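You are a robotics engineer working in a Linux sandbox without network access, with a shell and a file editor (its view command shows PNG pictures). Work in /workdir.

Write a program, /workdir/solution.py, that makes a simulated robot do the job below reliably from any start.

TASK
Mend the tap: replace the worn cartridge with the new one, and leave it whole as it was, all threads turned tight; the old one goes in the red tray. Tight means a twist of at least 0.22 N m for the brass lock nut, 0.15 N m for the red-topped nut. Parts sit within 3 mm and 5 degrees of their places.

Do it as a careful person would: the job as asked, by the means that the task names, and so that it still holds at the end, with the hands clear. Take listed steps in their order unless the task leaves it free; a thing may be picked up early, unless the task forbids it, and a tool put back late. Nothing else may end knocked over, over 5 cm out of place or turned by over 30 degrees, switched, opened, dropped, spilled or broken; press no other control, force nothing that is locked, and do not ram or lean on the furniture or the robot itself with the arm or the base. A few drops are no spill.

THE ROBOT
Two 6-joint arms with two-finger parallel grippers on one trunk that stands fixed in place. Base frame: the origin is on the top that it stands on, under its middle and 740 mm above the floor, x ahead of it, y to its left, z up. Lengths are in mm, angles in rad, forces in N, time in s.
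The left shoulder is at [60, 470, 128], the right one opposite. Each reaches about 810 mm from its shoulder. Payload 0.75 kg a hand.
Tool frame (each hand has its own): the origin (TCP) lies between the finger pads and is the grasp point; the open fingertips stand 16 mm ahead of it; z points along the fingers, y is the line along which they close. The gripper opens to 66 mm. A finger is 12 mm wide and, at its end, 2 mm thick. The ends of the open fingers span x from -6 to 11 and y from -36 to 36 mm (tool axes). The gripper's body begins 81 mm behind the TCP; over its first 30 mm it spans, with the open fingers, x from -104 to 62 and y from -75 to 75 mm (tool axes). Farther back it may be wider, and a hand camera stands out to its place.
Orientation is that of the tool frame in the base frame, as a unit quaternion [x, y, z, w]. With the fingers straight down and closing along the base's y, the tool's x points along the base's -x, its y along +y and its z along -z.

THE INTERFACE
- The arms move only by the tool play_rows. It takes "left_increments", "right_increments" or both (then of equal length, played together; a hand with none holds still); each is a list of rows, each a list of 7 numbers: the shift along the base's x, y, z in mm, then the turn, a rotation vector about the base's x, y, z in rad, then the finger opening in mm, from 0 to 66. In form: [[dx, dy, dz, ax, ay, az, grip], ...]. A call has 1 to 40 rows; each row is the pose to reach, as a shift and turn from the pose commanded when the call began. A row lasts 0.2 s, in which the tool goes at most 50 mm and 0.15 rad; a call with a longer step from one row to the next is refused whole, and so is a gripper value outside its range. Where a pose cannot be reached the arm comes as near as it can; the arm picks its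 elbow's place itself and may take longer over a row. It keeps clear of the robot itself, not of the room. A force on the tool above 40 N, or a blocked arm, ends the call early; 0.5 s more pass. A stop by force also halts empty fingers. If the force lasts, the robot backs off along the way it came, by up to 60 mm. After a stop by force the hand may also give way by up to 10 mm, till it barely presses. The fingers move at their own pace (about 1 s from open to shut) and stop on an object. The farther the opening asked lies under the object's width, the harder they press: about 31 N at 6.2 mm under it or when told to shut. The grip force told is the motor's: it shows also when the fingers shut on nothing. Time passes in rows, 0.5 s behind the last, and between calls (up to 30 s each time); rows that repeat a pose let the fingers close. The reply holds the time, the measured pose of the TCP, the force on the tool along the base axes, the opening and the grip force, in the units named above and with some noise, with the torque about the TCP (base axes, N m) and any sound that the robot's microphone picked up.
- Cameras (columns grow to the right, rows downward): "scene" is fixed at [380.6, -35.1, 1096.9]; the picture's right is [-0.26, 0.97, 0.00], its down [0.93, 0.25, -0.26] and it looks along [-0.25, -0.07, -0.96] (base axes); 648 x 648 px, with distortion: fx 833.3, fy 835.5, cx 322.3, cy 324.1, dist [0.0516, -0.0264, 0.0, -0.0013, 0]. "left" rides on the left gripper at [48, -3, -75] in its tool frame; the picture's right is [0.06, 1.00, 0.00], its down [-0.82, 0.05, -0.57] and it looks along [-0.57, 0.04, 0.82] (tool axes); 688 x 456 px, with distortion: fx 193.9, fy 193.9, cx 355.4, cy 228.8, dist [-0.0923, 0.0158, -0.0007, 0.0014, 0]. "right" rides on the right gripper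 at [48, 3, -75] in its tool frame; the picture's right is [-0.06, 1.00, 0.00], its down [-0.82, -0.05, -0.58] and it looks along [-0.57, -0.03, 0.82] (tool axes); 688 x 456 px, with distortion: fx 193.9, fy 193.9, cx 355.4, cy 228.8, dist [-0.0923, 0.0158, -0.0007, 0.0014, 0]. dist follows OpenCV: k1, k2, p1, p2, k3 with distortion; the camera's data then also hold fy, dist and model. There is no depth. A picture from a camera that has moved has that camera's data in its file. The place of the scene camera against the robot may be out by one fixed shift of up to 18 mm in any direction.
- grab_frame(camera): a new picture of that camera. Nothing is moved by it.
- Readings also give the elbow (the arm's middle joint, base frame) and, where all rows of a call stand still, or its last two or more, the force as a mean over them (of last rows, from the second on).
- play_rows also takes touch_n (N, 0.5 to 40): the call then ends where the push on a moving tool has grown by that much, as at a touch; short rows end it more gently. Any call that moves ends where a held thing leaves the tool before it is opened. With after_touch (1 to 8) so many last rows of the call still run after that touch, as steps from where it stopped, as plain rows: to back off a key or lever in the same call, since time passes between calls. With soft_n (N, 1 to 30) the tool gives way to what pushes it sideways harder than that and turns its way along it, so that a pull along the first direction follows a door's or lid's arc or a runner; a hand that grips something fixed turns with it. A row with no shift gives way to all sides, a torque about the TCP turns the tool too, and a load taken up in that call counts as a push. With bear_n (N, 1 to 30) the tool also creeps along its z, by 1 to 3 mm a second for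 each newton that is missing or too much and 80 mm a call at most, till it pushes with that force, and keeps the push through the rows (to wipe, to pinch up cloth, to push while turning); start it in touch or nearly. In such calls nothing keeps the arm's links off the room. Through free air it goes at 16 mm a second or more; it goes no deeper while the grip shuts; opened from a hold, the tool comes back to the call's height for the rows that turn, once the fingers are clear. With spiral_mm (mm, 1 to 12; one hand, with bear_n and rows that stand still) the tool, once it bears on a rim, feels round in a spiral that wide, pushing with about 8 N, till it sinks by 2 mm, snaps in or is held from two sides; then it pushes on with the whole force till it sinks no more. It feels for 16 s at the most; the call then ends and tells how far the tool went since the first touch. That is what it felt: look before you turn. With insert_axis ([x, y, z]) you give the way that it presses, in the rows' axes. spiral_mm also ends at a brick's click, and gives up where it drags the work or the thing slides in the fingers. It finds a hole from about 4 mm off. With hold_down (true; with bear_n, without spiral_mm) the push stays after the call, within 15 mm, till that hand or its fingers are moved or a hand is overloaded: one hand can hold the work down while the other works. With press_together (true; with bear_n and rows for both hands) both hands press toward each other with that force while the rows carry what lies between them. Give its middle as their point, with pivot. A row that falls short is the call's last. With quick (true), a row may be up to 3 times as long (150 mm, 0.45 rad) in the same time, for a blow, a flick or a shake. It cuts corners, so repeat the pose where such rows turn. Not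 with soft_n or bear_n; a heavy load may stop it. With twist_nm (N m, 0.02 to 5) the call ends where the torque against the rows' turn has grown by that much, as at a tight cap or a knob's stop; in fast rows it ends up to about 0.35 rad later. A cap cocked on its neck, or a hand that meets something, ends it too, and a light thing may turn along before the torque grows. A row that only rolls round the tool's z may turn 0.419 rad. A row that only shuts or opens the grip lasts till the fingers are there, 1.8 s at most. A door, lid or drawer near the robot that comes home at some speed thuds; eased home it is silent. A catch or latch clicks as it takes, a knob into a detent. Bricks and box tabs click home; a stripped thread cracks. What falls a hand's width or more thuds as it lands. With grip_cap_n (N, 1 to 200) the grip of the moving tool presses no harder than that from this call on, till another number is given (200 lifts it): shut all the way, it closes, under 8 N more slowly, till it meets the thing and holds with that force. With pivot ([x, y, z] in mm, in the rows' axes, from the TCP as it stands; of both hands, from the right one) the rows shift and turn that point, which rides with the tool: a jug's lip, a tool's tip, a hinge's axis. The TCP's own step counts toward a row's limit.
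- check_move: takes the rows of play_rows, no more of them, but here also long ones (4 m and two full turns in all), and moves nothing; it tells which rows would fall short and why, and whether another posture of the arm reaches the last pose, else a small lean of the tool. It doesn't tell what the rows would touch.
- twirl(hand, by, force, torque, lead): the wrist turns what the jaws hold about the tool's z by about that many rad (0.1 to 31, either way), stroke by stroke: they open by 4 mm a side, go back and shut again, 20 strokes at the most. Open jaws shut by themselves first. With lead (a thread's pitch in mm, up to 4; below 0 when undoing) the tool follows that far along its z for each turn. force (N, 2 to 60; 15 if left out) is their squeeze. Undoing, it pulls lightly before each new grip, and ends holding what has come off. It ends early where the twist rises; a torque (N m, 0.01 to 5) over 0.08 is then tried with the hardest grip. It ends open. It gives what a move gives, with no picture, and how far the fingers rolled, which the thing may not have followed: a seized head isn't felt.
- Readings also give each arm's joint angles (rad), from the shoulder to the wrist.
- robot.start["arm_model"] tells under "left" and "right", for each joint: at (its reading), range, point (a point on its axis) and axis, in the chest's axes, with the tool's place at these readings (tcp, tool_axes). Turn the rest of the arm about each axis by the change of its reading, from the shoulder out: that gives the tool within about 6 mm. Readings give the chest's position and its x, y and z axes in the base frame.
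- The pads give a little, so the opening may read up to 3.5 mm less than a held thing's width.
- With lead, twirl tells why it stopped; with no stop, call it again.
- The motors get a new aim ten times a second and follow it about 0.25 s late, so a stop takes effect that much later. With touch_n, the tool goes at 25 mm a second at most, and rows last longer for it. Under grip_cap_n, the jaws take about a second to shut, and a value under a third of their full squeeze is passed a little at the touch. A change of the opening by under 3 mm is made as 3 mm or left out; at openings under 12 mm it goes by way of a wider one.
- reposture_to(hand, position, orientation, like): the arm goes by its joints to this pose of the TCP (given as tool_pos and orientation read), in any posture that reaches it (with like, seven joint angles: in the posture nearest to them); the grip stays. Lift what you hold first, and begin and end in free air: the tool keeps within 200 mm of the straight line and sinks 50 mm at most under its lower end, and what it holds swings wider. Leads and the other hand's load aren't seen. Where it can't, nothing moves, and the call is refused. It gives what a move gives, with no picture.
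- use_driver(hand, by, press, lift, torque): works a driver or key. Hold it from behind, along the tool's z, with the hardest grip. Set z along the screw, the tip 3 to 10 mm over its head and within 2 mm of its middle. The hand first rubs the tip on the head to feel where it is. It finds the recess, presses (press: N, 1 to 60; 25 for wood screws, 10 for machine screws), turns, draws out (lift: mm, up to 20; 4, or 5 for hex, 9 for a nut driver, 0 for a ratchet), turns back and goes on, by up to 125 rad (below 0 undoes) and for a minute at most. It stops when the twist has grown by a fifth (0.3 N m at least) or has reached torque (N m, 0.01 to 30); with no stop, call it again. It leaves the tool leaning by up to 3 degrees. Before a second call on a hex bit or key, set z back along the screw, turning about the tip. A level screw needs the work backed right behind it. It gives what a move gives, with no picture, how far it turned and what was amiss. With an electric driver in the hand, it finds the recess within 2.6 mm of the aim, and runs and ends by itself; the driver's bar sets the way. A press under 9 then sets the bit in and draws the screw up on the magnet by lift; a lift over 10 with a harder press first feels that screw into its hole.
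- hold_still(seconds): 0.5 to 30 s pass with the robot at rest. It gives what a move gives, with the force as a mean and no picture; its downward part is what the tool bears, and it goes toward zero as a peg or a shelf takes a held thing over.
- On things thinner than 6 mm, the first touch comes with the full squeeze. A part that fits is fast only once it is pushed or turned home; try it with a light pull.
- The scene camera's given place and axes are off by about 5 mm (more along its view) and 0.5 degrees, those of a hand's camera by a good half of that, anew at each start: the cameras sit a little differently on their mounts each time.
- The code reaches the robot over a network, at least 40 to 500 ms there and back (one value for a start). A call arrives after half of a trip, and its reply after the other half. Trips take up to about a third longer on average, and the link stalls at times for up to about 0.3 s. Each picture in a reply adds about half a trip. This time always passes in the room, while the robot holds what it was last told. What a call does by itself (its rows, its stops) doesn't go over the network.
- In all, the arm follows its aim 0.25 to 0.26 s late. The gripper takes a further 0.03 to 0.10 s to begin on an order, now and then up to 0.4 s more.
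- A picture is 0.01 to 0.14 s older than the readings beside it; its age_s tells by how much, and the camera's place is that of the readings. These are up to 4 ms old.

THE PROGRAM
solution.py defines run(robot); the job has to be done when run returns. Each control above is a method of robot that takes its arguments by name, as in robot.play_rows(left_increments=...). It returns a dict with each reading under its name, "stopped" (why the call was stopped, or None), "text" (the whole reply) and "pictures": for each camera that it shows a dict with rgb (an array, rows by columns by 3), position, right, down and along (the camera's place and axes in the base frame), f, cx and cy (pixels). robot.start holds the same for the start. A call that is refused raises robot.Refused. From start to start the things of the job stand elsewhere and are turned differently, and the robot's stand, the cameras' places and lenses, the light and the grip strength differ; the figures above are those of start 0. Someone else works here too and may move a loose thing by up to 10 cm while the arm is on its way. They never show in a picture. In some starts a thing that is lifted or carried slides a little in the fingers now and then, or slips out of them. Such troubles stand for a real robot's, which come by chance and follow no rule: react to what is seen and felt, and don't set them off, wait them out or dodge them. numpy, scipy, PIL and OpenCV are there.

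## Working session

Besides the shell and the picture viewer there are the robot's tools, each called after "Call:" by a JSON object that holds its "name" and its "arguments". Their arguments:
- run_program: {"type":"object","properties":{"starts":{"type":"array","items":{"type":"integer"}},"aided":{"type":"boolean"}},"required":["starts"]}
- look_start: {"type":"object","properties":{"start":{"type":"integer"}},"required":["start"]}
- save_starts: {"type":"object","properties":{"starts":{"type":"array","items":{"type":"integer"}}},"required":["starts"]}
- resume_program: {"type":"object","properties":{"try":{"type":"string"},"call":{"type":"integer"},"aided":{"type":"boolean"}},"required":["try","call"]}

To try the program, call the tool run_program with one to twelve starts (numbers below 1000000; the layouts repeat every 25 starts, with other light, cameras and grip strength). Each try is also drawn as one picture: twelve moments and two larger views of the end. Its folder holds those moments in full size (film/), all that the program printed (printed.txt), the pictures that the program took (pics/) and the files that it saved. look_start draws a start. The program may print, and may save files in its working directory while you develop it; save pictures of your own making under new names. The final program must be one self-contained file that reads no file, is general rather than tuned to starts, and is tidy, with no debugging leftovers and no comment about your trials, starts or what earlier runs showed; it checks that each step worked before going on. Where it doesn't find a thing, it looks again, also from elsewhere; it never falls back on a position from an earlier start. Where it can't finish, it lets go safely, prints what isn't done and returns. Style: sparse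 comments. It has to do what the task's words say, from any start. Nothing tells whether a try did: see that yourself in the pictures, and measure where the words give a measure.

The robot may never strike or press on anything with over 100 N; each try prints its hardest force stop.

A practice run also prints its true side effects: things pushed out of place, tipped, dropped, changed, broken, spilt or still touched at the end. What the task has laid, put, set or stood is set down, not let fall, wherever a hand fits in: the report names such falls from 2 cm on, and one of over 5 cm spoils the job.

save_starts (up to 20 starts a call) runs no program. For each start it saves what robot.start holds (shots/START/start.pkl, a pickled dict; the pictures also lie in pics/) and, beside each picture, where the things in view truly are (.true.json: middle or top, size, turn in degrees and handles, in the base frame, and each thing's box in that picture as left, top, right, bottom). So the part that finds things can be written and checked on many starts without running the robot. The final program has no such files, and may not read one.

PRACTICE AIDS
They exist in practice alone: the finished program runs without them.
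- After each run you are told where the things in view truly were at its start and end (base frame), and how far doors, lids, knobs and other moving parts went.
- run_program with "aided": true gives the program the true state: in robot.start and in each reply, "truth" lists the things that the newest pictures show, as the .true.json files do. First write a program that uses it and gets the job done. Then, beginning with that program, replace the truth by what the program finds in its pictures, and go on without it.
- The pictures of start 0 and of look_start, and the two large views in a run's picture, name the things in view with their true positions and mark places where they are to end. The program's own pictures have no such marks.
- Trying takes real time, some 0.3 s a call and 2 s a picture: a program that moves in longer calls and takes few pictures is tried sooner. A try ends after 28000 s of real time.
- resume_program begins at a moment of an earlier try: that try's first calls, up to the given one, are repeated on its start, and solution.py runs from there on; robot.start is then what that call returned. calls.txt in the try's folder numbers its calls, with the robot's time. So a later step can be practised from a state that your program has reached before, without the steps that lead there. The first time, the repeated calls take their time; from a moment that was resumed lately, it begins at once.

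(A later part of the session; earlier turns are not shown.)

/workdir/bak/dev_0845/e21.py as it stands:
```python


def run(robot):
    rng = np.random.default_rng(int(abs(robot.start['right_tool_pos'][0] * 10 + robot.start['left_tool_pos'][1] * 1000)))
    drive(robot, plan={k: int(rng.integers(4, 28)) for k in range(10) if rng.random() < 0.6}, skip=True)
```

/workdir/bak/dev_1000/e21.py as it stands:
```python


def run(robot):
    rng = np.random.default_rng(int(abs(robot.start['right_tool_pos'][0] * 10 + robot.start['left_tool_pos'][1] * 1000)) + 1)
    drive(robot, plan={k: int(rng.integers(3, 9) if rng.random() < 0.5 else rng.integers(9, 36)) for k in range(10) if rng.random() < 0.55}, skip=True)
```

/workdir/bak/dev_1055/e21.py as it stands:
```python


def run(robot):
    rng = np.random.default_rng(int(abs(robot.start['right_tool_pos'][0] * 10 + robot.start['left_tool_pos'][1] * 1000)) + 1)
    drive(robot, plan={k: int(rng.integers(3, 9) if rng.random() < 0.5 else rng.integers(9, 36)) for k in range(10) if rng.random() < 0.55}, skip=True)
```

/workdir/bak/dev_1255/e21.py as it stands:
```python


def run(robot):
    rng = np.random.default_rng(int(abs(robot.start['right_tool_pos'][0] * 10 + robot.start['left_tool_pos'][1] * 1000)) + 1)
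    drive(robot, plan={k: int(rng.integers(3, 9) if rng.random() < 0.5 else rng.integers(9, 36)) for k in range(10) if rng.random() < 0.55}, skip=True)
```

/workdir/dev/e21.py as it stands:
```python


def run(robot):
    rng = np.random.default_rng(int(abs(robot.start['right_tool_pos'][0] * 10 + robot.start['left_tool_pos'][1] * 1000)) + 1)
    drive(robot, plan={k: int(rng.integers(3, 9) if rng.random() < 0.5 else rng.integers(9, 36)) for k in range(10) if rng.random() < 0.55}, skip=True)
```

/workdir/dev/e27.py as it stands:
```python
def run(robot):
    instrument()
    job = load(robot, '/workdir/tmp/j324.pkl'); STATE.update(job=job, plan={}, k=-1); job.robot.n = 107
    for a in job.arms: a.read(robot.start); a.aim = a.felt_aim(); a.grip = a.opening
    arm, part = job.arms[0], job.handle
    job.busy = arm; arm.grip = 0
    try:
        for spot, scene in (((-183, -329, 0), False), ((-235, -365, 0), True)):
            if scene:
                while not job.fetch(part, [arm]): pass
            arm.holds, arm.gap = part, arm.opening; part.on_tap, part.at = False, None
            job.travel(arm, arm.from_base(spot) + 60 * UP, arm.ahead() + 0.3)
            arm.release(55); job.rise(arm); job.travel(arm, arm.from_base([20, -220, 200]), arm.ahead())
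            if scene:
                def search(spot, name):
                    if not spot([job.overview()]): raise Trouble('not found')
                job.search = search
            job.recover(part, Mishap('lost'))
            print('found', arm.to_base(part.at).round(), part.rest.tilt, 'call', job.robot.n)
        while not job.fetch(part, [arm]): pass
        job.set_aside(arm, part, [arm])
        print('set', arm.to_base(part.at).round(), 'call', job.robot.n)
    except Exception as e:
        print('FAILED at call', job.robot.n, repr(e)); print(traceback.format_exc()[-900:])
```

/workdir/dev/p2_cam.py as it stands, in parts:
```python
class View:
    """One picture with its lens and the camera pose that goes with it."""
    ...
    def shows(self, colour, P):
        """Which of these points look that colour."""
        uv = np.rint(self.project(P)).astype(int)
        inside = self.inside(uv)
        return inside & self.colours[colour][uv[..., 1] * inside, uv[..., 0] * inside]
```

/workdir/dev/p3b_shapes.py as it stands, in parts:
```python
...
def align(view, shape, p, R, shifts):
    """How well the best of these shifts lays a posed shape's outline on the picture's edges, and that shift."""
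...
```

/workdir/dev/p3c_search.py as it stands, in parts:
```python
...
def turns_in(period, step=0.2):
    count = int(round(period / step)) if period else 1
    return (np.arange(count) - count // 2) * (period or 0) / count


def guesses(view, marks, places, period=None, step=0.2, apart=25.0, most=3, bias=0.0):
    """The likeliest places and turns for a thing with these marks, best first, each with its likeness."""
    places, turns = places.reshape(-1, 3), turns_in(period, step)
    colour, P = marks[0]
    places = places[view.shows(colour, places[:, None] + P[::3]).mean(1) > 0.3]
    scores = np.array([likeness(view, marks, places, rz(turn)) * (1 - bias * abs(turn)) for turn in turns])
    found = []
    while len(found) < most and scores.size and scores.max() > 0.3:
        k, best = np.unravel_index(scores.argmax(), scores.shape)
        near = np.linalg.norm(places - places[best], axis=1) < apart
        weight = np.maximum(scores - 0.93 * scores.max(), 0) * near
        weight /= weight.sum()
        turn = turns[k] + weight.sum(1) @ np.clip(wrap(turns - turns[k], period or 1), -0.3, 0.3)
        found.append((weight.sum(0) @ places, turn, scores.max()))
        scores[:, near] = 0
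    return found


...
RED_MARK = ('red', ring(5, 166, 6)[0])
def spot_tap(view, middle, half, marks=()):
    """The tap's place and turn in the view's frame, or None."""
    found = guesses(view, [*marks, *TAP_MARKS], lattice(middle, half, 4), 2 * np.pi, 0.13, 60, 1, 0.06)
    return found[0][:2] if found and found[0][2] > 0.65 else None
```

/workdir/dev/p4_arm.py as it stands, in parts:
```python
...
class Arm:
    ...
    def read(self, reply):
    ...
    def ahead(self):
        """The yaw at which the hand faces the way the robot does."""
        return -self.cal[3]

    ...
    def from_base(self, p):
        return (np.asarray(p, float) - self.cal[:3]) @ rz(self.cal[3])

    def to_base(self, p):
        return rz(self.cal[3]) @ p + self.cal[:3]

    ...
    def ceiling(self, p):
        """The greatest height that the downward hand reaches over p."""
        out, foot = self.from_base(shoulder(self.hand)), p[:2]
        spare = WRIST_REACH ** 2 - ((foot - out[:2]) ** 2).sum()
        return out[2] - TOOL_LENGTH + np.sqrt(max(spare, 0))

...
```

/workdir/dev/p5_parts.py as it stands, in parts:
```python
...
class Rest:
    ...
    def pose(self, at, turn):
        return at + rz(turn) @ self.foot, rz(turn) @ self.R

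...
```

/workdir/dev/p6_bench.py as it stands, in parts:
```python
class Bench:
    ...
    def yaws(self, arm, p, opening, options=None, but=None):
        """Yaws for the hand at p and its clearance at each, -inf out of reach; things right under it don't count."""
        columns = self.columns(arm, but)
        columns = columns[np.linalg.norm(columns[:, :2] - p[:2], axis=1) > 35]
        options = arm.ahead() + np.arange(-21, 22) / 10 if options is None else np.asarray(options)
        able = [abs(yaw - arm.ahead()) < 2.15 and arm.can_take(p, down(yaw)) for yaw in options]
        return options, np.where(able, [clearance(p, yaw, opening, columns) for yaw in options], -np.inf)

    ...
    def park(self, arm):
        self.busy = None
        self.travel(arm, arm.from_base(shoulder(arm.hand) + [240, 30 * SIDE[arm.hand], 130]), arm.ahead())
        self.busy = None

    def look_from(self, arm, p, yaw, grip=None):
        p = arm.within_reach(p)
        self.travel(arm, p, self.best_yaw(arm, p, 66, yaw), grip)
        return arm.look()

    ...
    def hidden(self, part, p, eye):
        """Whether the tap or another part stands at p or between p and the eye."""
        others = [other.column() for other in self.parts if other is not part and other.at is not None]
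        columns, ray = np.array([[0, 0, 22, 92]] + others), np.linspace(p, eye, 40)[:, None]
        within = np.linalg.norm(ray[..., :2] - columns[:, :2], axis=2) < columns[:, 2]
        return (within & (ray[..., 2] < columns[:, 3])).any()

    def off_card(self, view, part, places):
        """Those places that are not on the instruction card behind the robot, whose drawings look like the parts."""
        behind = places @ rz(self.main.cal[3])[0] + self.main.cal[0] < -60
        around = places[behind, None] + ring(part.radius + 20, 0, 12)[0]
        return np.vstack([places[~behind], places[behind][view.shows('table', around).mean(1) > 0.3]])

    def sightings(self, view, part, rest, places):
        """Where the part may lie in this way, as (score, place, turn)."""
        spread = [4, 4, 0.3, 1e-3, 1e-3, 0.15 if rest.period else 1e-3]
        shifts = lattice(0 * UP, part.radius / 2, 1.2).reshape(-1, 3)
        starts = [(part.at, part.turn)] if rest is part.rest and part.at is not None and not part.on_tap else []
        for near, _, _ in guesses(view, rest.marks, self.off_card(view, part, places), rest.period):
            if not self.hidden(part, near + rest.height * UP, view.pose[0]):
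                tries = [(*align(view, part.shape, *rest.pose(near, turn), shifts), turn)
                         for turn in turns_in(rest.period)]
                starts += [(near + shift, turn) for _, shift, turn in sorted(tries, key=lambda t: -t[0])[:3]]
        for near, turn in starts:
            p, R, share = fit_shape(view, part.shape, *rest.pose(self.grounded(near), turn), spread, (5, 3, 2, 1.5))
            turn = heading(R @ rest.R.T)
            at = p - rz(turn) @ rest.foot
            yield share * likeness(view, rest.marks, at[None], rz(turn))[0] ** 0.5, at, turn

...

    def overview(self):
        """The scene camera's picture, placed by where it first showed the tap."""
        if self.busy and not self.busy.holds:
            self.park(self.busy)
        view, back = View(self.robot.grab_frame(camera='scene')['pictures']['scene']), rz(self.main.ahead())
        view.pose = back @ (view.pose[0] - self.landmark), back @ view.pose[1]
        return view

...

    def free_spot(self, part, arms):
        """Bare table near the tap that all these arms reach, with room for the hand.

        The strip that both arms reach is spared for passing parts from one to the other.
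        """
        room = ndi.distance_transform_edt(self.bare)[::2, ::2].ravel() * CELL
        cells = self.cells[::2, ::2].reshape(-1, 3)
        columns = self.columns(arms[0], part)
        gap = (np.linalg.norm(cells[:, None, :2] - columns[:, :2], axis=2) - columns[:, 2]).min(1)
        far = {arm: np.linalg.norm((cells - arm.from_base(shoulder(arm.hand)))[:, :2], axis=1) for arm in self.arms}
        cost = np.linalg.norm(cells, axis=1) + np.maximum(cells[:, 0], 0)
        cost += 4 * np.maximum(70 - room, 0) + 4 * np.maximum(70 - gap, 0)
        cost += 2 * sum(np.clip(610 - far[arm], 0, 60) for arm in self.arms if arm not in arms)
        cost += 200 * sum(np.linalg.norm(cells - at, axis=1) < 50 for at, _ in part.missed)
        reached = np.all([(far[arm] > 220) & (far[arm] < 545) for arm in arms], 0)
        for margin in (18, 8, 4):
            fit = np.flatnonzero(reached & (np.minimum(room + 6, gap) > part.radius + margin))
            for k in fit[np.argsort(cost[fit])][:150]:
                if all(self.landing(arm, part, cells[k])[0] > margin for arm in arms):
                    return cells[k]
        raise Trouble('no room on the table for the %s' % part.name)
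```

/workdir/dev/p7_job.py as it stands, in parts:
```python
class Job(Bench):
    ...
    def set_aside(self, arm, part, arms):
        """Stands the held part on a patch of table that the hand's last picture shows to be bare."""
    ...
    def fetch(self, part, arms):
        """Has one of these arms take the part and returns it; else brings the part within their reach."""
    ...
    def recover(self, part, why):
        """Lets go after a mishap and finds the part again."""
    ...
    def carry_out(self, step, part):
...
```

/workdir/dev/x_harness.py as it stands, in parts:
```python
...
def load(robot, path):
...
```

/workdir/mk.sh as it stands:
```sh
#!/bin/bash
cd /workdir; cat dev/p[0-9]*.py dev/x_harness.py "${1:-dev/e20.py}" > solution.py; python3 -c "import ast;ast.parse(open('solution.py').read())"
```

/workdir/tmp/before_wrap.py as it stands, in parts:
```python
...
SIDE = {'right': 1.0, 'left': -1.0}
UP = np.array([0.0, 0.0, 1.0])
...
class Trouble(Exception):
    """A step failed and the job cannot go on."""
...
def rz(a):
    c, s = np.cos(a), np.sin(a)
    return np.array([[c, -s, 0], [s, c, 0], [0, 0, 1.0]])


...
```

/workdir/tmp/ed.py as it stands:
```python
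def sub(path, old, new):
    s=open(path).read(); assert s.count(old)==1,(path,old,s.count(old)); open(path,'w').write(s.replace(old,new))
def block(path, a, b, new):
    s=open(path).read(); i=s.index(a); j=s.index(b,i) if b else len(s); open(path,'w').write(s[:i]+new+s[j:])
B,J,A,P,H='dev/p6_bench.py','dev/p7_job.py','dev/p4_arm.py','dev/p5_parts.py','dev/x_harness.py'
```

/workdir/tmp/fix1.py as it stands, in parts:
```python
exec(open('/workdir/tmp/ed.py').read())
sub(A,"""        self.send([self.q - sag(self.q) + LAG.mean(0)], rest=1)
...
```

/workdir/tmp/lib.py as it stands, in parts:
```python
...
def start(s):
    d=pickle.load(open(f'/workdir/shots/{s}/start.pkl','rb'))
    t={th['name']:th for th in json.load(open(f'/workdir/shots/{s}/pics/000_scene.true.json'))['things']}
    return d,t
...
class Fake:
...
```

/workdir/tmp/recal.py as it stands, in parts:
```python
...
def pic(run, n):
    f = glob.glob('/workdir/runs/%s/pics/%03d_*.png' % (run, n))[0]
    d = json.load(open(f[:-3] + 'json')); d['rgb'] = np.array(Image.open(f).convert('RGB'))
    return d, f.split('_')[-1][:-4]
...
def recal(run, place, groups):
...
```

View /workdir/tmp/a.png

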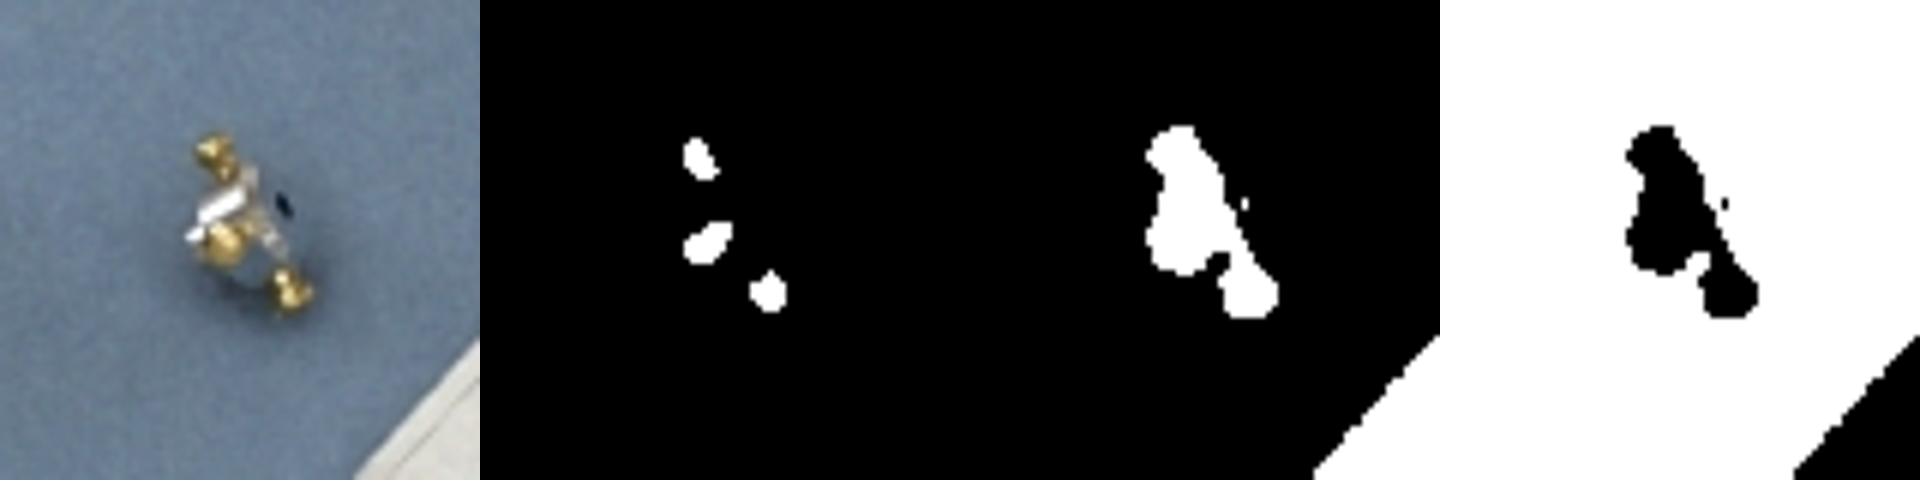

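```bash
cd /workdir; python3 - <<'EOF'
exec(open('/workdir/tmp/ed.py').read())
block(B, "        for near, _, _ in guesses(view, rest.marks, self.off_card", "        for near, turn in starts:", '''        likely = [near for near, _, _ in guesses(view, rest.marks, self.off_card(view, part, places), rest.period)]
        for near in [near for near in likely if not self.hidden(part, near + rest.height * UP, view.pose[0])][:3]:
            tries = [(*align(view, part.shape, *rest.pose(near, turn), shifts), turn) for turn in turns_in(rest.period)]
            starts += [(near + shift, turn) for _, shift, turn in sorted(tries, key=lambda t: -t[0])[:3]]
''')
sub('dev/p3c_search.py', "apart=25.0, most=3,", "apart=25.0, most=8,")
block(B, "    def overview(self):", "    def free_spot(", '''    def strays(self):
        """The places of small things that the scene camera shows on the table, apart from the known parts."""
        if self.busy:
            self.park(self.busy)
        view, back = View(self.robot.grab_frame(camera='scene')['pictures']['scene']), rz(self.main.ahead())
        view.pose = back @ (view.pose[0] - self.landmark), back @ view.pose[1]
        things, count = ndi.label(ndi.binary_dilation(~view.shows('table', self.cells + 15 * UP)))
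        islands = [self.cells[things == k + 1] for k in range(count)]
        known = np.array([part.at[:2] for part in self.parts if part.at is not None])
        places = [cells.mean(0) for cells in islands if 20 < len(cells) < 300]
        return [p for p in places if np.linalg.norm(known - p[:2], axis=1).min() > 30]

    def vantages(self):
        """Arms, places and yaws from which to look: all over the table, then at what the scene camera shows."""
        for arm in sorted(self.arms, key=lambda arm: arm is not self.busy):
            side = SIDE[arm.hand]
            for x, y, yaw in ((170, 170, 0), (60, 190, 0.4), (-20, 260, 0), (-130, 300, 0), (250, 280, 0), (260, 60, 0),
                              (200, 0, 1.2)):
                yield arm, arm.from_base([x, -side * y, 220]), arm.ahead() + side * yaw
            if arm.holds:
                return
        for p in self.strays():
            arm = max(self.arms, key=lambda arm: arm.ceiling(p))
            if self.yaws(arm, p + 200 * UP, 66)[1].max() > 0:
                yield arm, p + 200 * UP, arm.ahead()

    def search(self, spot, name):
        """Looks round until spot finds the thing in a picture."""
        if not any(spot([self.look_from(arm, p, yaw, None if arm.holds else 66)]) for arm, p, yaw in self.vantages()):
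            raise Trouble('the %s was not found' % name)

''')
EOF
grep -n "guesses(" dev/p*.py
cat > tmp/t3.py <<'EOF'
exec(open('/workdir/tmp/recal.py').read())
import re
run = '071_start324'
job = load(Fake(pickle.load(open('/workdir/shots/0/start.pkl','rb'))), '/workdir/tmp/j324.pkl')
d, _ = pic(run, 197)
job.robot = Fake(None); job.robot.grab_frame = lambda camera: {'pictures': {'scene': d}}
job.busy = None; job.handle.at = None
print([job.main.to_base(p).round() for p in job.strays()])
job.red.at = job.new.at = None
print([job.main.to_base(p).round() for p in job.strays()])
seen = {}
for f in sorted(glob.glob('/workdir/runs/06*_start*/pics/00[1-4]_scene.png')):
    d = json.load(open(f[:-3]+'json')); d['rgb'] = np.array(Image.open(f).convert('RGB'))
    found = spot_tap(View(d), np.array([100., 0, 0]), 400, [RED_MARK])
    if not found: print(f, 'no tap'); continue
    job.landmark = found[0]; job.main.cal[:4] = np.r_[found[0], 0]
    print(f.split('/')[3], [tuple(job.main.to_base(p).round()[:2].astype(int).tolist()) for p in job.strays()])
EOF
python3 tmp/t3.py
```

```text
dev/p3c_search.py:24:def guesses(view, marks, places, period=None, step=0.2, apart=25.0, most=8, bias=0.0):
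dev/p3c_search.py:53:    found = guesses(view, [*marks, *TAP_MARKS], lattice(middle, half, 4), 2 * np.pi, 0.13, 60, 1, 0.06)
dev/p6_bench.py:252:        likely = [near for near, _, _ in guesses(view, rest.marks, self.off_card(view, part, places), rest.period)]
[array([-242., -351.,   -4.]), array([ 56., 374.,  -4.])]
[array([-242., -351.,   -4.]), array([ -18., -139.,   -4.]), array([ 56., 374.,  -4.]), array([ 276., -144.,   -4.])]
060_start312 []
060_start313 [(204, 4)]
060_start314 [(233, -123)]
060_start315 [(-332, 486), (45, -221)]
060_start316 [(215, -90)]
060_start317 [(209, -159)]
060_start318 [(134, 37)]
060_start319 [(162, -26)]
060_start320 [(198, -83)]
060_start321 []
060_start322 [(161, -93)]
060_start323 []
061_start313 [(204, 4)]
061_start314 [(233, -123)]
065_start262 []
065_start263 [(203, 3)]
065_start264 [(-359, -469), (221, -147), (257, 473)]
065_start265 [(-349, -465), (37, -234)]
065_start266 [(-356, -488), (202, -103)]
065_start267 [(204, -161)]
065_start268 [(-457, 583), (60, -362), (139, 51)]
065_start269 [(153, -29)]
065_start270 [(178, -99)]
065_start271 []
065_start272 [(158, -101)]
065_start275 [(109, -317)]
067_start324 [(54, 359), (274, -159)]
067_start325 [(101, -313)]
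067_start326 [(126, -308)]
067_start327 [(174, -133)]
067_start328 [(153, -183)]
067_start329 [(-354, -453), (43, -169)]
067_start330 [(63, 373), (187, -210)]
067_start331 [(236, -122)]
067_start332 [(10, -140), (59, 390)]
067_start333 [(183, -212)]
067_start334 [(168, -205)]
067_start335 [(135, -188)]
```

```bash
cd /workdir; python3 - <<'EOF'
exec(open('/workdir/tmp/ed.py').read())
block('dev/e27.py', "                def search(spot, name):", "            job.recover(", '''                every = job.vantages
                job.vantages = lambda: (v for k, v in enumerate(every()) if k >= 14)
''')
sub('dev/e27.py', "        while not job.fetch(part, [arm]): pass\n        job.set_aside(arm, part, [arm])\n", "        job.carry_out(job.strip, part)\n")
EOF
./mk.sh dev/e27.py
```

```text
(no output)
```

Call:
{"name": "resume_program", "arguments": {"try": "067_start324", "call": 107, "aided": true}}

```text
start 324: the program ran to its end; ended at 350 s after 56 calls; force stops 0; side effects: none; picture: runs/072_start324/film.png
truly, at the start (base frame, mm): new cartridge middle [279.0, -140.0, 44.0], turned 99.0 degrees; cross handle middle [115.0, -100.0, 138.0], turned 90.0 degrees; gold dome cover middle [115.0, -100.0, 99.0], turned 90.0 degrees; red-topped nut top [-135.0, -100.0, 0.0], turned 90.0 degrees; scrap tray top [132.0, 154.0, 4.0], turned 56.0 degrees
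truly, at the end (base frame, mm): new cartridge middle [279.0, -140.0, 44.0], turned 99.0 degrees; cross handle middle [-251.0, -386.0, 14.0], turned 131.0 degrees; brass lock nut middle [115.0, -100.0, 95.0], turned 90.0 degrees; gold dome cover middle [115.0, -100.0, 99.0], turned 90.0 degrees; red-topped nut top [-135.0, -100.0, 0.0], turned 90.0 degrees; worn cartridge middle [115.0, -100.0, 120.0], turned 90.0 degrees; scrap tray top [132.0, 154.0, 4.0], turned 56.0 degrees; tap leaflet middle [-228.0, -27.0, 133.0], turned 72.0 degrees; red tray middle [132.0, 154.0, 15.0], turned 56.0 degrees
found [-190. -327.   -4.] 0 call 132
found [-250. -386.   -4.] 0 call 163
set [-250. -386.   -4.] call 163
```

```bash
cd /workdir; ./mk.sh dev/e21.py
```

```text
(no output)
```

Call:
{"name": "run_program", "arguments": {"starts": [276,277,278,280,281,282,283,284,285,287,288,294], "aided": true}}

```text
start 276: the program ran to its end; ended at 1476 s after 839 calls; force stops 0; side effects: none; picture: runs/073_start276/film.png
truly, at the start (base frame, mm): new cartridge middle [146.0, -302.0, 44.0], turned -72.0 degrees; cross handle middle [115.0, 0.0, 138.0], turned 90.0 degrees; gold dome cover middle [115.0, 0.0, 99.0], turned 90.0 degrees; red-topped nut top [-135.0, 0.0, 0.0], turned 90.0 degrees; worn cartridge middle [115.0, 0.0, 120.0], turned 90.0 degrees; scrap tray top [173.0, 219.0, 4.0], turned 87.0 degrees; red tray middle [173.0, 219.0, 15.0], turned 87.0 degrees
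truly, at the end (base frame, mm): new cartridge middle [115.0, 0.0, 120.0], turned 78.0 degrees; cross handle middle [114.0, 0.0, 138.0], turned 60.0 degrees; brass lock nut middle [115.0, 0.0, 95.0], turned -177.0 degrees; gold dome cover middle [115.0, 0.0, 99.0], turned 89.0 degrees; red-topped nut top [-135.0, 0.0, 0.0], turned 90.0 degrees; worn cartridge middle [175.0, 218.0, 48.0], turned -78.0 degrees; scrap tray top [173.0, 219.0, 4.0], turned 87.0 degrees; red tray middle [173.0, 219.0, 15.0], turned 87.0 degrees
the red-topped nut slipped in the fingers
the red-topped nut is not where it was
the red-topped nut is not where it was
the cross handle slipped in the fingers
the lock nut slipped in the fingers
the worn cartridge slipped in the fingers
the new cartridge slipped in the fingers
  #433 move<close_in<pick  ['right hand out of reach, approached as far as the arm can: row 2 (row 2: the arm would mee']
  #434 settle<move<close_in  ['right hand out of reach, approached as far as the arm can: row 1 (row 1: the arm would mee']
  #435 settle<move<close_in  ['right hand out of reach, approached as far as the arm can: row 1 (row 1: the arm would mee']
  #436 settle<move<close_in  ['right hand out of reach, approached as far as the arm can: row 1 (row 1: the arm would mee']
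  #438 lower<close_in<pick  ['right hand out of reach, approached as far as the arm can: row 1 (row 1: the arm would mee']
the fingers met something over the new cartridge
the cross handle slipped in the fingers
8 fit cross handle       from call 708  t=1325 real=1098 at=[ -0.8  -0.4 123.9] axis=[-0.6  0.9]
the red-topped nut is not where it was
  #783 move<close_in<pick  ['right hand out of reach, approached as far as the arm can: row 2 (row 2: the arm would mee']
the right arm fell short of its aim
  #786 move<rise<recover  ['right hand out of reach, approached as far as the arm can: row 1 (row 1: the arm would mee']
the right arm fell short of its aim
  #789 move<rise<recover  ['right hand out of reach, approached as far as the arm can: row 1 (row 1: the arm would mee']
the right arm fell short of its aim
  #808 move<close_in<pick  ['right hand out of reach, approached as far as the arm can: row 2 (row 2: the arm would mee']
the right arm fell short of its aim
  #821 move<travel<close_in  ['right hand out of reach, approached as far as the arm can: row 4 (row 4: the arm would mee']
the right arm fell short of its aim
SKIPPED fit red-topped nut Trouble('the hand cannot get at the red-topped nut')
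end at call 834

start 277: the program ran to its end; ended at 843 s after 545 calls; force stops 0; side effects: tap nut on the floor; picture: runs/073_start277/film.png
truly, at the start (base frame, mm): new cartridge middle [174.0, -120.0, 44.0], turned -117.0 degrees; cross handle middle [115.0, 0.0, 138.0], turned 90.0 degrees; gold dome cover middle [115.0, 0.0, 99.0], turned 90.0 degrees; red-topped nut top [-135.0, 0.0, 0.0], turned 90.0 degrees; scrap tray top [123.0, 220.0, 4.0], turned 74.0 degrees; red tray middle [123.0, 220.0, 15.0], turned 74.0 degrees
truly, at the end (base frame, mm): new cartridge middle [115.0, 0.0, 120.0], turned -101.0 degrees; cross handle middle [115.0, 0.0, 138.0], turned 90.0 degrees; gold dome cover middle [115.0, 0.0, 99.0], turned 96.0 degrees; red-topped nut top [-135.0, 0.0, 0.0], turned 90.0 degrees; worn cartridge middle [124.0, 218.0, 48.0], turned 129.0 degrees; scrap tray top [123.0, 220.0, 4.0], turned 74.0 degrees; red tray middle [123.0, 220.0, 15.0], turned 74.0 degrees
the red-topped nut slipped in the fingers
the dome cover slipped in the fingers
the lock nut slipped in the fingers
the lock nut slipped in the fingers
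  #336 slack<release<recover  ['heard: thud, thud']
SKIPPED fit lock nut Trouble('the lock nut was not found')
the red-topped nut slipped in the fingers
9 fit red-topped nut     from call 447  t=832 real=737 at=[ -0.3  -0.2 153. ] axis=[-0.2 -0.2]
end at call 540

start 278: the program ran to its end; ended at 1290 s after 845 calls; force stops 0; side effects: none; picture: runs/073_start278/film.png
truly, at the start (base frame, mm): new cartridge middle [140.0, -160.0, 44.0], turned 46.0 degrees; cross handle middle [115.0, 0.0, 138.0], turned 90.0 degrees; gold dome cover middle [115.0, 0.0, 99.0], turned 90.0 degrees; red-topped nut top [-135.0, 0.0, 0.0], turned 90.0 degrees; scrap tray top [28.0, 193.0, 4.0], turned 109.0 degrees; red tray middle [28.0, 193.0, 15.0], turned 109.0 degrees
truly, at the end (base frame, mm): cross handle middle [115.0, 1.0, 138.0], turned 90.0 degrees; gold dome cover middle [115.0, 0.0, 99.0], turned 95.0 degrees; red-topped nut top [-135.0, 0.0, 0.0], turned 90.0 degrees; worn cartridge middle [24.0, 191.0, 48.0], turned 70.0 degrees; scrap tray top [28.0, 193.0, 4.0], turned 109.0 degrees; red tray middle [28.0, 193.0, 15.0], turned 109.0 degrees
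the red-topped nut slipped in the fingers
the cross handle slipped in the fingers
the dome cover slipped in the fingers
the worn cartridge slipped in the fingers
the lock nut is no longer under the hand
the lock nut slipped in the fingers
the lock nut is no longer under the hand
the lock nut is no longer under the hand
  #560 move<rise<pick stopped in row 7 (right hand): the held thing left the tool; the commanded pose is now the measured one 
the lock nut slipped in the fingers
the cross handle slipped in the fingers
8 fit cross handle       from call 707  t=1173 real=1017 at=[  0.    0.3 123.6] axis=[-0.1 -0.1]
9 fit red-topped nut     from call 764  t=1279 real=1142 at=[ -0.3  -0.1 152.2] axis=[-0.2 -0.3]
end at call 840

start 280: the program ran to its end; ended at 1189 s after 747 calls; force stops 0; side effects: none; picture: runs/073_start280/film.png
truly, at the start (base frame, mm): new cartridge middle [188.0, -200.0, 44.0], turned 58.0 degrees; cross handle middle [115.0, -100.0, 138.0], turned 90.0 degrees; gold dome cover middle [115.0, -100.0, 99.0], turned 90.0 degrees; red-topped nut top [-135.0, -100.0, 0.0], turned 90.0 degrees; scrap tray top [175.0, 149.0, 4.0], turned 55.0 degrees
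truly, at the end (base frame, mm): new cartridge middle [115.0, -100.0, 120.0], turned 63.0 degrees; cross handle middle [116.0, -100.0, 138.0], turned 101.0 degrees; gold dome cover middle [115.0, -100.0, 99.0], turned 81.0 degrees; red-topped nut top [-135.0, -100.0, 0.0], turned 90.0 degrees; worn cartridge middle [174.0, 154.0, 48.0], turned -163.0 degrees; scrap tray top [177.0, 155.0, 4.0], turned 55.0 degrees; red tray middle [177.0, 155.0, 15.0], turned 55.0 degrees
the red-topped nut slipped in the fingers
the cross handle slipped in the fingers
the dome cover slipped in the fingers
the worn cartridge slipped in the fingers
the cross handle slipped in the fingers
8 fit cross handle       from call 576  t=1050 real=941 at=[  0.7   0.  124.6] axis=[ 0.3 -0.2]
  #663 move<close_in<pick  ['right hand out of reach, approached as far as the arm can: row 2 (row 2: the arm would mee']
the right arm fell short of its aim
the right arm fell short of its aim
  #682 move<close_in<pick  ['right hand out of reach, approached as far as the arm can: row 2 (row 2: the arm would mee']
the right arm fell short of its aim
  #698 move<close_in<pick  ['right hand out of reach, approached as far as the arm can: row 2 (row 2: the arm would mee']
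the right arm fell short of its aim
the right arm fell short of its aim
  #717 move<close_in<pick  ['right hand out of reach, approached as far as the arm can: row 3 (row 3: the arm would mee']
the right arm fell short of its aim
the red-topped nut is not where it was
SKIPPED fit red-topped nut Trouble('the hand cannot get at the red-topped nut')
end at call 742

start 281: the program ran to its end; ended at 1319 s after 754 calls; force stops 0; side effects: none; picture: runs/073_start281/film.png
truly, at the start (base frame, mm): new cartridge middle [247.0, -120.0, 44.0], turned -100.0 degrees; cross handle middle [115.0, 50.0, 138.0], turned 90.0 degrees; gold dome cover middle [115.0, 50.0, 99.0], turned 90.0 degrees; scrap tray top [154.0, 295.0, 4.0], turned 98.0 degrees; red tray middle [154.0, 295.0, 15.0], turned 98.0 degrees
truly, at the end (base frame, mm): cross handle middle [115.0, 50.0, 138.0], turned 89.0 degrees; gold dome cover middle [115.0, 50.0, 99.0], turned 89.0 degrees; worn cartridge middle [155.0, 293.0, 48.0], turned 61.0 degrees; scrap tray top [154.0, 295.0, 4.0], turned 98.0 degrees; red tray middle [154.0, 295.0, 15.0], turned 98.0 degrees
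the red-topped nut slipped in the fingers
the cross handle slipped in the fingers
the dome cover slipped in the fingers
the lock nut slipped in the fingers
the worn cartridge slipped in the fingers
the new cartridge slipped in the fingers
the lock nut slipped in the fingers
the dome cover slipped in the fingers
the red-topped nut slipped in the fingers
  #662 move<approach<set_aside  ['the left wrist leant on something, up to 7 N']
9 fit red-topped nut     from call 600  t=1308 real=1171 at=[  0.    0.3 152.1] axis=[0.1 0.2]
end at call 749

start 282: the program ran to its end; ended at 1233 s after 745 calls; force stops 0; side effects: none; picture: runs/073_start282/film.png
truly, at the start (base frame, mm): new cartridge middle [19.0, -153.0, 44.0], turned -122.0 degrees; cross handle middle [115.0, -100.0, 138.0], turned 90.0 degrees; gold dome cover middle [115.0, -100.0, 99.0], turned 90.0 degrees; red-topped nut top [-135.0, -100.0, 0.0], turned 90.0 degrees; worn cartridge middle [115.0, -100.0, 120.0], turned 90.0 degrees; scrap tray top [183.0, 135.0, 4.0], turned 122.0 degrees
truly, at the end (base frame, mm): new cartridge middle [116.0, -100.0, 120.0], turned -79.0 degrees; cross handle middle [116.0, -100.0, 138.0], turned 90.0 degrees; gold dome cover middle [115.0, -100.0, 99.0], turned 88.0 degrees; red-topped nut top [-135.0, -100.0, 0.0], turned 90.0 degrees; worn cartridge middle [178.0, 135.0, 48.0], turned 72.0 degrees; scrap tray top [183.0, 135.0, 4.0], turned 122.0 degrees; red tray middle [183.0, 135.0, 15.0], turned 122.0 degrees
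the red-topped nut slipped in the fingers
the dome cover slipped in the fingers
the lock nut slipped in the fingers
the worn cartridge slipped in the fingers
the new cartridge slipped in the fingers
the lock nut slipped in the fingers
the dome cover slipped in the fingers
9 fit red-topped nut     from call 669  t=1222 real=1071 at=[ -0.   -0.  152.6] axis=[-0.1 -0.1]
end at call 740

start 283: the program ran to its end; ended at 1965 s after 989 calls; force stops 0; side effects: tap head was dropped, not set down; tap nut was dropped, not set down; picture: runs/073_start283/film.png
truly, at the start (base frame, mm): new cartridge middle [189.0, -209.0, 44.0], turned -102.0 degrees; cross handle middle [115.0, -100.0, 138.0], turned 90.0 degrees; gold dome cover middle [115.0, -100.0, 99.0], turned 90.0 degrees; red-topped nut top [-135.0, -100.0, 0.0], turned 90.0 degrees; scrap tray top [119.0, 135.0, 4.0], turned 75.0 degrees
truly, at the end (base frame, mm): cross handle middle [115.0, -101.0, 138.0], turned -89.0 degrees; gold dome cover middle [115.0, -100.0, 99.0], turned 70.0 degrees; red-topped nut top [-135.0, -100.0, 0.0], turned 90.0 degrees; worn cartridge middle [115.0, 133.0, 48.0], turned -17.0 degrees; scrap tray top [119.0, 135.0, 4.0], turned 75.0 degrees; red tray middle [119.0, 135.0, 15.0], turned 75.0 degrees
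the dome cover slipped in the fingers
the lock nut slipped in the fingers
  #232 lower<close_in<pick  ['right hand out of reach, approached as far as the arm can: row 1 (row 1: the arm would mee']
the fingers met something over the lock nut
  #250 settle<move<close_in  ['right hand out of reach, approached as far as the arm can: row 2 (row 2: the arm would mee']
  #253 lower<close_in<pick  ['right hand out of reach, approached as far as the arm can: row 1 (row 1: the arm would mee']
the fingers met something over the lock nut
the worn cartridge slipped in the fingers
the lock nut slipped in the fingers
the dome cover slipped in the fingers
the cross handle slipped in the fingers
the red-topped nut slipped in the fingers
9 fit red-topped nut     from call 793  t=1952 real=1632 at=[ -0.5  -0.1 153.4] axis=[-0.1 -0.3]
end at call 984

start 284: the program ran to its end; ended at 1049 s after 669 calls; force stops 0; side effects: none; picture: runs/073_start284/film.png
truly, at the start (base frame, mm): new cartridge middle [175.0, -191.0, 44.0], turned 30.0 degrees; cross handle middle [115.0, 0.0, 138.0], turned 90.0 degrees; gold dome cover middle [115.0, 0.0, 99.0], turned 90.0 degrees; red-topped nut top [-135.0, 0.0, 0.0], turned 90.0 degrees; scrap tray top [145.0, 185.0, 4.0], turned 77.0 degrees; red tray middle [145.0, 185.0, 15.0], turned 77.0 degrees
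truly, at the end (base frame, mm): cross handle middle [115.0, 1.0, 138.0], turned 90.0 degrees; gold dome cover middle [115.0, 0.0, 99.0], turned -2.0 degrees; red-topped nut top [-135.0, 0.0, 0.0], turned 90.0 degrees; worn cartridge middle [145.0, 184.0, 48.0], turned 118.0 degrees; scrap tray top [145.0, 184.0, 4.0], turned 77.0 degrees; red tray middle [145.0, 184.0, 15.0], turned 77.0 degrees
the red-topped nut slipped in the fingers
the lock nut slipped in the fingers
the new cartridge slipped in the fingers
the dome cover slipped in the fingers
the fingers did not close on the dome cover
7 fit dome cover         from call 443  t=865 real=742 at=[-0.7  0.6 80.7] axis=[-0.5  0.2]
8 fit cross handle       from call 540  t=914 real=786 at=[  0.8   1.  123.8] axis=[ 0.5 -0.1]
9 fit red-topped nut     from call 578  t=1038 real=922 at=[  0.1  -0.2 152.6] axis=[0.2 0.2]
end at call 664

start 285: the program ran to its end; ended at 1389 s after 788 calls; force stops 0; side effects: none; picture: runs/073_start285/film.png
truly, at the start (base frame, mm): new cartridge middle [149.0, -196.0, 44.0], turned 1.0 degrees; cross handle middle [115.0, -50.0, 138.0], turned 90.0 degrees; gold dome cover middle [115.0, -50.0, 99.0], turned 90.0 degrees; red-topped nut top [-135.0, -50.0, 0.0], turned 90.0 degrees; scrap tray top [177.0, 144.0, 4.0], turned 106.0 degrees
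truly, at the end (base frame, mm): new cartridge middle [115.0, -50.0, 120.0], turned 1.0 degrees; cross handle middle [14.0, -85.0, 14.0], turned 37.0 degrees; brass lock nut middle [115.0, -50.0, 95.0], turned 19.0 degrees; gold dome cover middle [115.0, -50.0, 99.0], turned 86.0 degrees; red-topped nut top [-135.0, -50.0, 0.0], turned 90.0 degrees; worn cartridge middle [176.0, 147.0, 48.0], turned 62.0 degrees; scrap tray top [177.0, 144.0, 4.0], turned 106.0 degrees; red tray middle [177.0, 144.0, 15.0], turned 106.0 degrees
<move<close_in  ['right hand out of reach, approached as far as the arm can: row 1 (row 1: the arm would mee']
  #325 settle<move<close_in  ['right hand out of reach, approached as far as the arm can: row 2 (row 2: the arm would mee']
  #326 settle<move<close_in  ['right hand out of reach, approached as far as the arm can: row 1 (row 1: the arm would mee']
  #328 lower<close_in<pick  ['right hand out of reach, approached as far as the arm can: row 1 (row 1: the arm would mee']
  #329 lower<close_in<pick  ['right hand out of reach, approached as far as the arm can: row 1 (row 1: the arm would mee']
the fingers met something over the cross handle
  #330 slack<release<recover  ['right hand out of reach, approached as far as the arm can: row 1 (row 1: the arm would mee']
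  #348 lower<close_in<pick  ['right hand out of reach, approached as far as the arm can: row 1 (row 1: the arm would mee']
  #349 lower<close_in<pick  ['right hand out of reach, approached as far as the arm can: row 1 (row 1: the arm would mee']
the fingers met something over the cross handle
  #365 move<close_in<pick  ['right hand out of reach, approached as far as the arm can: row 3 (row 3: the arm would mee']
  #366 settle<move<close_in  ['right hand out of reach, approached as far as the arm can: row 1 (row 1: the arm would mee']
  #367 settle<move<close_in  ['right hand out of reach, approached as far as the arm can: row 1 (row 1: the arm would mee']
  #368 settle<move<close_in  ['right hand out of reach, approached as far as the arm can: row 2 (row 2: the arm would mee']
  #370 lower<close_in<pick  ['right hand out of reach, approached as far as the arm can: row 1 (row 1: the arm would mee']
  #371 lower<close_in<pick  ['right hand out of reach, approached as far as the arm can: row 1 (row 1: the arm would mee']
the fingers met something over the cross handle
  #372 slack<release<recover  ['right hand out of reach, approached as far as the arm can: row 2 (row 2: the arm would mee']
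SKIPPED strip cross handle Trouble('the hand cannot get at the cross handle')
the dome cover slipped in the fingers
the lock nut slipped in the fingers
the lock nut slipped in the fingers
the dome cover slipped in the fingers
SKIPPED fit cross handle Trouble('the hand cannot get at the cross handle')
the red-topped nut is not where it was
the red-topped nut is not where it was
the red-topped nut is not where it was
SKIPPED fit red-topped nut Trouble('the hand cannot get at the red-topped nut')
end at call 783

start 287: the program ran to its end; ended at 1450 s after 690 calls; force stops 2, the hardest at 47 N; side effects: tap top is still touched; picture: runs/073_start287/film.png
truly, at the start (base frame, mm): new cartridge middle [188.0, -115.0, 44.0], turned 123.0 degrees; cross handle middle [115.0, -50.0, 138.0], turned 90.0 degrees; gold dome cover middle [115.0, -50.0, 99.0], turned 90.0 degrees; red-topped nut top [-135.0, -50.0, 0.0], turned 90.0 degrees; worn cartridge middle [115.0, -50.0, 120.0], turned 90.0 degrees; scrap tray top [91.0, 180.0, 4.0], turned 95.0 degrees
truly, at the end (base frame, mm): new cartridge middle [115.0, -50.0, 120.0], turned -179.0 degrees; cross handle middle [-258.0, -201.0, 14.0], turned 11.0 degrees; brass lock nut middle [115.0, -50.0, 95.0], turned 8.0 degrees; gold dome cover middle [115.0, -50.0, 99.0], turned 109.0 degrees; red-topped nut top [-135.0, -50.0, 0.0], turned 90.0 degrees; worn cartridge middle [90.0, 185.0, 48.0], turned 50.0 degrees; scrap tray top [91.0, 180.0, 4.0], turned 95.0 degrees; red tray middle [91.0, 180.0, 15.0], turned 95.0 degrees
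the red-topped nut slipped in the fingers
  #97 move<close_in<pick stopped in row 7 (right hand): the force on the tool passed its limit at 47 N (the readings are from after the stop); the commanded pose is now the measured one 
the right arm was stopped: stopped in row 7 (right hand): the force on the tool passed its limit at 47 N (the readings are from after the stop); the commanded pose is now the measured one
  #110 move<close_in<pick stopped in row 7 (right hand): the force on the tool passed its limit at 42 N (the readings are from after the stop); the commanded pose is now the measured one 
the right arm was stopped: stopped in row 7 (right hand): the force on the tool passed its limit at 42 N (the readings are from after the stop); the commanded pose is now the measured one
SKIPPED strip red-topped nut Trouble('the hand cannot get at the red-topped nut')
the cross handle slipped in the fingers
SKIPPED strip cross handle Trouble('the cross handle was not found')
the lock nut slipped in the fingers
the new cartridge slipped in the fingers
the fingers met something over the new cartridge
the fingers met something over the new cartridge
the dome cover slipped in the fingers
SKIPPED fit cross handle Trouble('the cross handle was not found')
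  #671 move<close_in<pick  ['right hand out of reach, approached as far as the arm can: row 4 (row 4: the arm would mee']
  #672 settle<move<close_in  ['right hand out of reach, approached as far as the arm can: row 2 (row 2: the arm would mee']
  #676 lower<close_in<pick  ['right hand out of reach, approached as far as the arm can: row 2 (row 2: the arm would mee']
  #677 lower<close_in<pick  ['right hand out of reach, approached as far as the arm can: row 1 (row 1: the arm would mee']
the fingers met something over the red-topped nut
SKIPPED fit red-topped nut Trouble('the hand cannot get at the red-topped nut')
end at call 685

start 288: the program ran to its end; ended at 1571 s after 778 calls; force stops 1, the hardest at 51 N; side effects: none; picture: runs/073_start288/film.png
truly, at the start (base frame, mm): new cartridge middle [211.0, 0.0, 44.0], turned 96.0 degrees; cross handle middle [115.0, 50.0, 138.0], turned 90.0 degrees; gold dome cover middle [115.0, 50.0, 99.0], turned 90.0 degrees; red-topped nut top [-135.0, 50.0, 0.0], turned 90.0 degrees; scrap tray top [198.0, 257.0, 4.0], turned 116.0 degrees; red tray middle [198.0, 257.0, 15.0], turned 116.0 degrees
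truly, at the end (base frame, mm): cross handle middle [116.0, 50.0, 138.0], turned 90.0 degrees; gold dome cover middle [115.0, 50.0, 99.0], turned 90.0 degrees; red-topped nut top [-135.0, 50.0, 0.0], turned 90.0 degrees; worn cartridge middle [199.0, 261.0, 48.0], turned 71.0 degrees; scrap tray top [198.0, 256.0, 4.0], turned 116.0 degrees; red tray middle [198.0, 256.0, 15.0], turned 116.0 degrees
the lock nut slipped in the fingers
the worn cartridge slipped in the fingers
  #317 move<close_in<pick stopped in row 6 (left hand): the force on the tool passed its limit at 51 N (the readings are from after the stop); the commanded pose is now the measured one 
the left arm was stopped: stopped in row 6 (left hand): the force on the tool passed its limit at 51 N (the readings are from after the stop); the commanded pose is now the measured one
the fingers met something over the lock nut
the dome cover slipped in the fingers
the cross handle slipped in the fingers
the red-topped nut slipped in the fingers
9 fit red-topped nut     from call 573  t=1558 real=1289 at=[  0.2   0.  152.2] axis=[ 0.1 -0.1]
end at call 773

start 294: the program ran to its end; ended at 930 s after 639 calls; force stops 0; side effects: none; picture: runs/073_start294/film.png
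truly, at the start (base frame, mm): new cartridge middle [163.0, -29.0, 44.0], turned -68.0 degrees; cross handle middle [115.0, 100.0, 138.0], turned 90.0 degrees; gold dome cover middle [115.0, 100.0, 99.0], turned 90.0 degrees; red-topped nut top [-135.0, 100.0, 0.0], turned 90.0 degrees; worn cartridge middle [115.0, 100.0, 120.0], turned 90.0 degrees; scrap tray top [181.0, 299.0, 4.0], turned 62.0 degrees; red tray middle [181.0, 299.0, 15.0], turned 62.0 degrees
truly, at the end (base frame, mm): cross handle middle [116.0, 100.0, 138.0], turned 90.0 degrees; gold dome cover middle [115.0, 100.0, 99.0], turned 90.0 degrees; red-topped nut top [-135.0, 100.0, 0.0], turned 90.0 degrees; worn cartridge middle [178.0, 298.0, 48.0], turned 107.0 degrees; scrap tray top [182.0, 299.0, 4.0], turned 62.0 degrees; red tray middle [182.0, 299.0, 15.0], turned 62.0 degrees
the red-topped nut slipped in the fingers
the dome cover slipped in the fingers
the new cartridge slipped in the fingers
the cross handle is no longer under the hand
the cross handle slipped in the fingers
the red-topped nut slipped in the fingers
9 fit red-topped nut     from call 538  t=920 real=864 at=[ -0.1   0.1 152.7] axis=[-0.1  0.2]
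end at call 634
```

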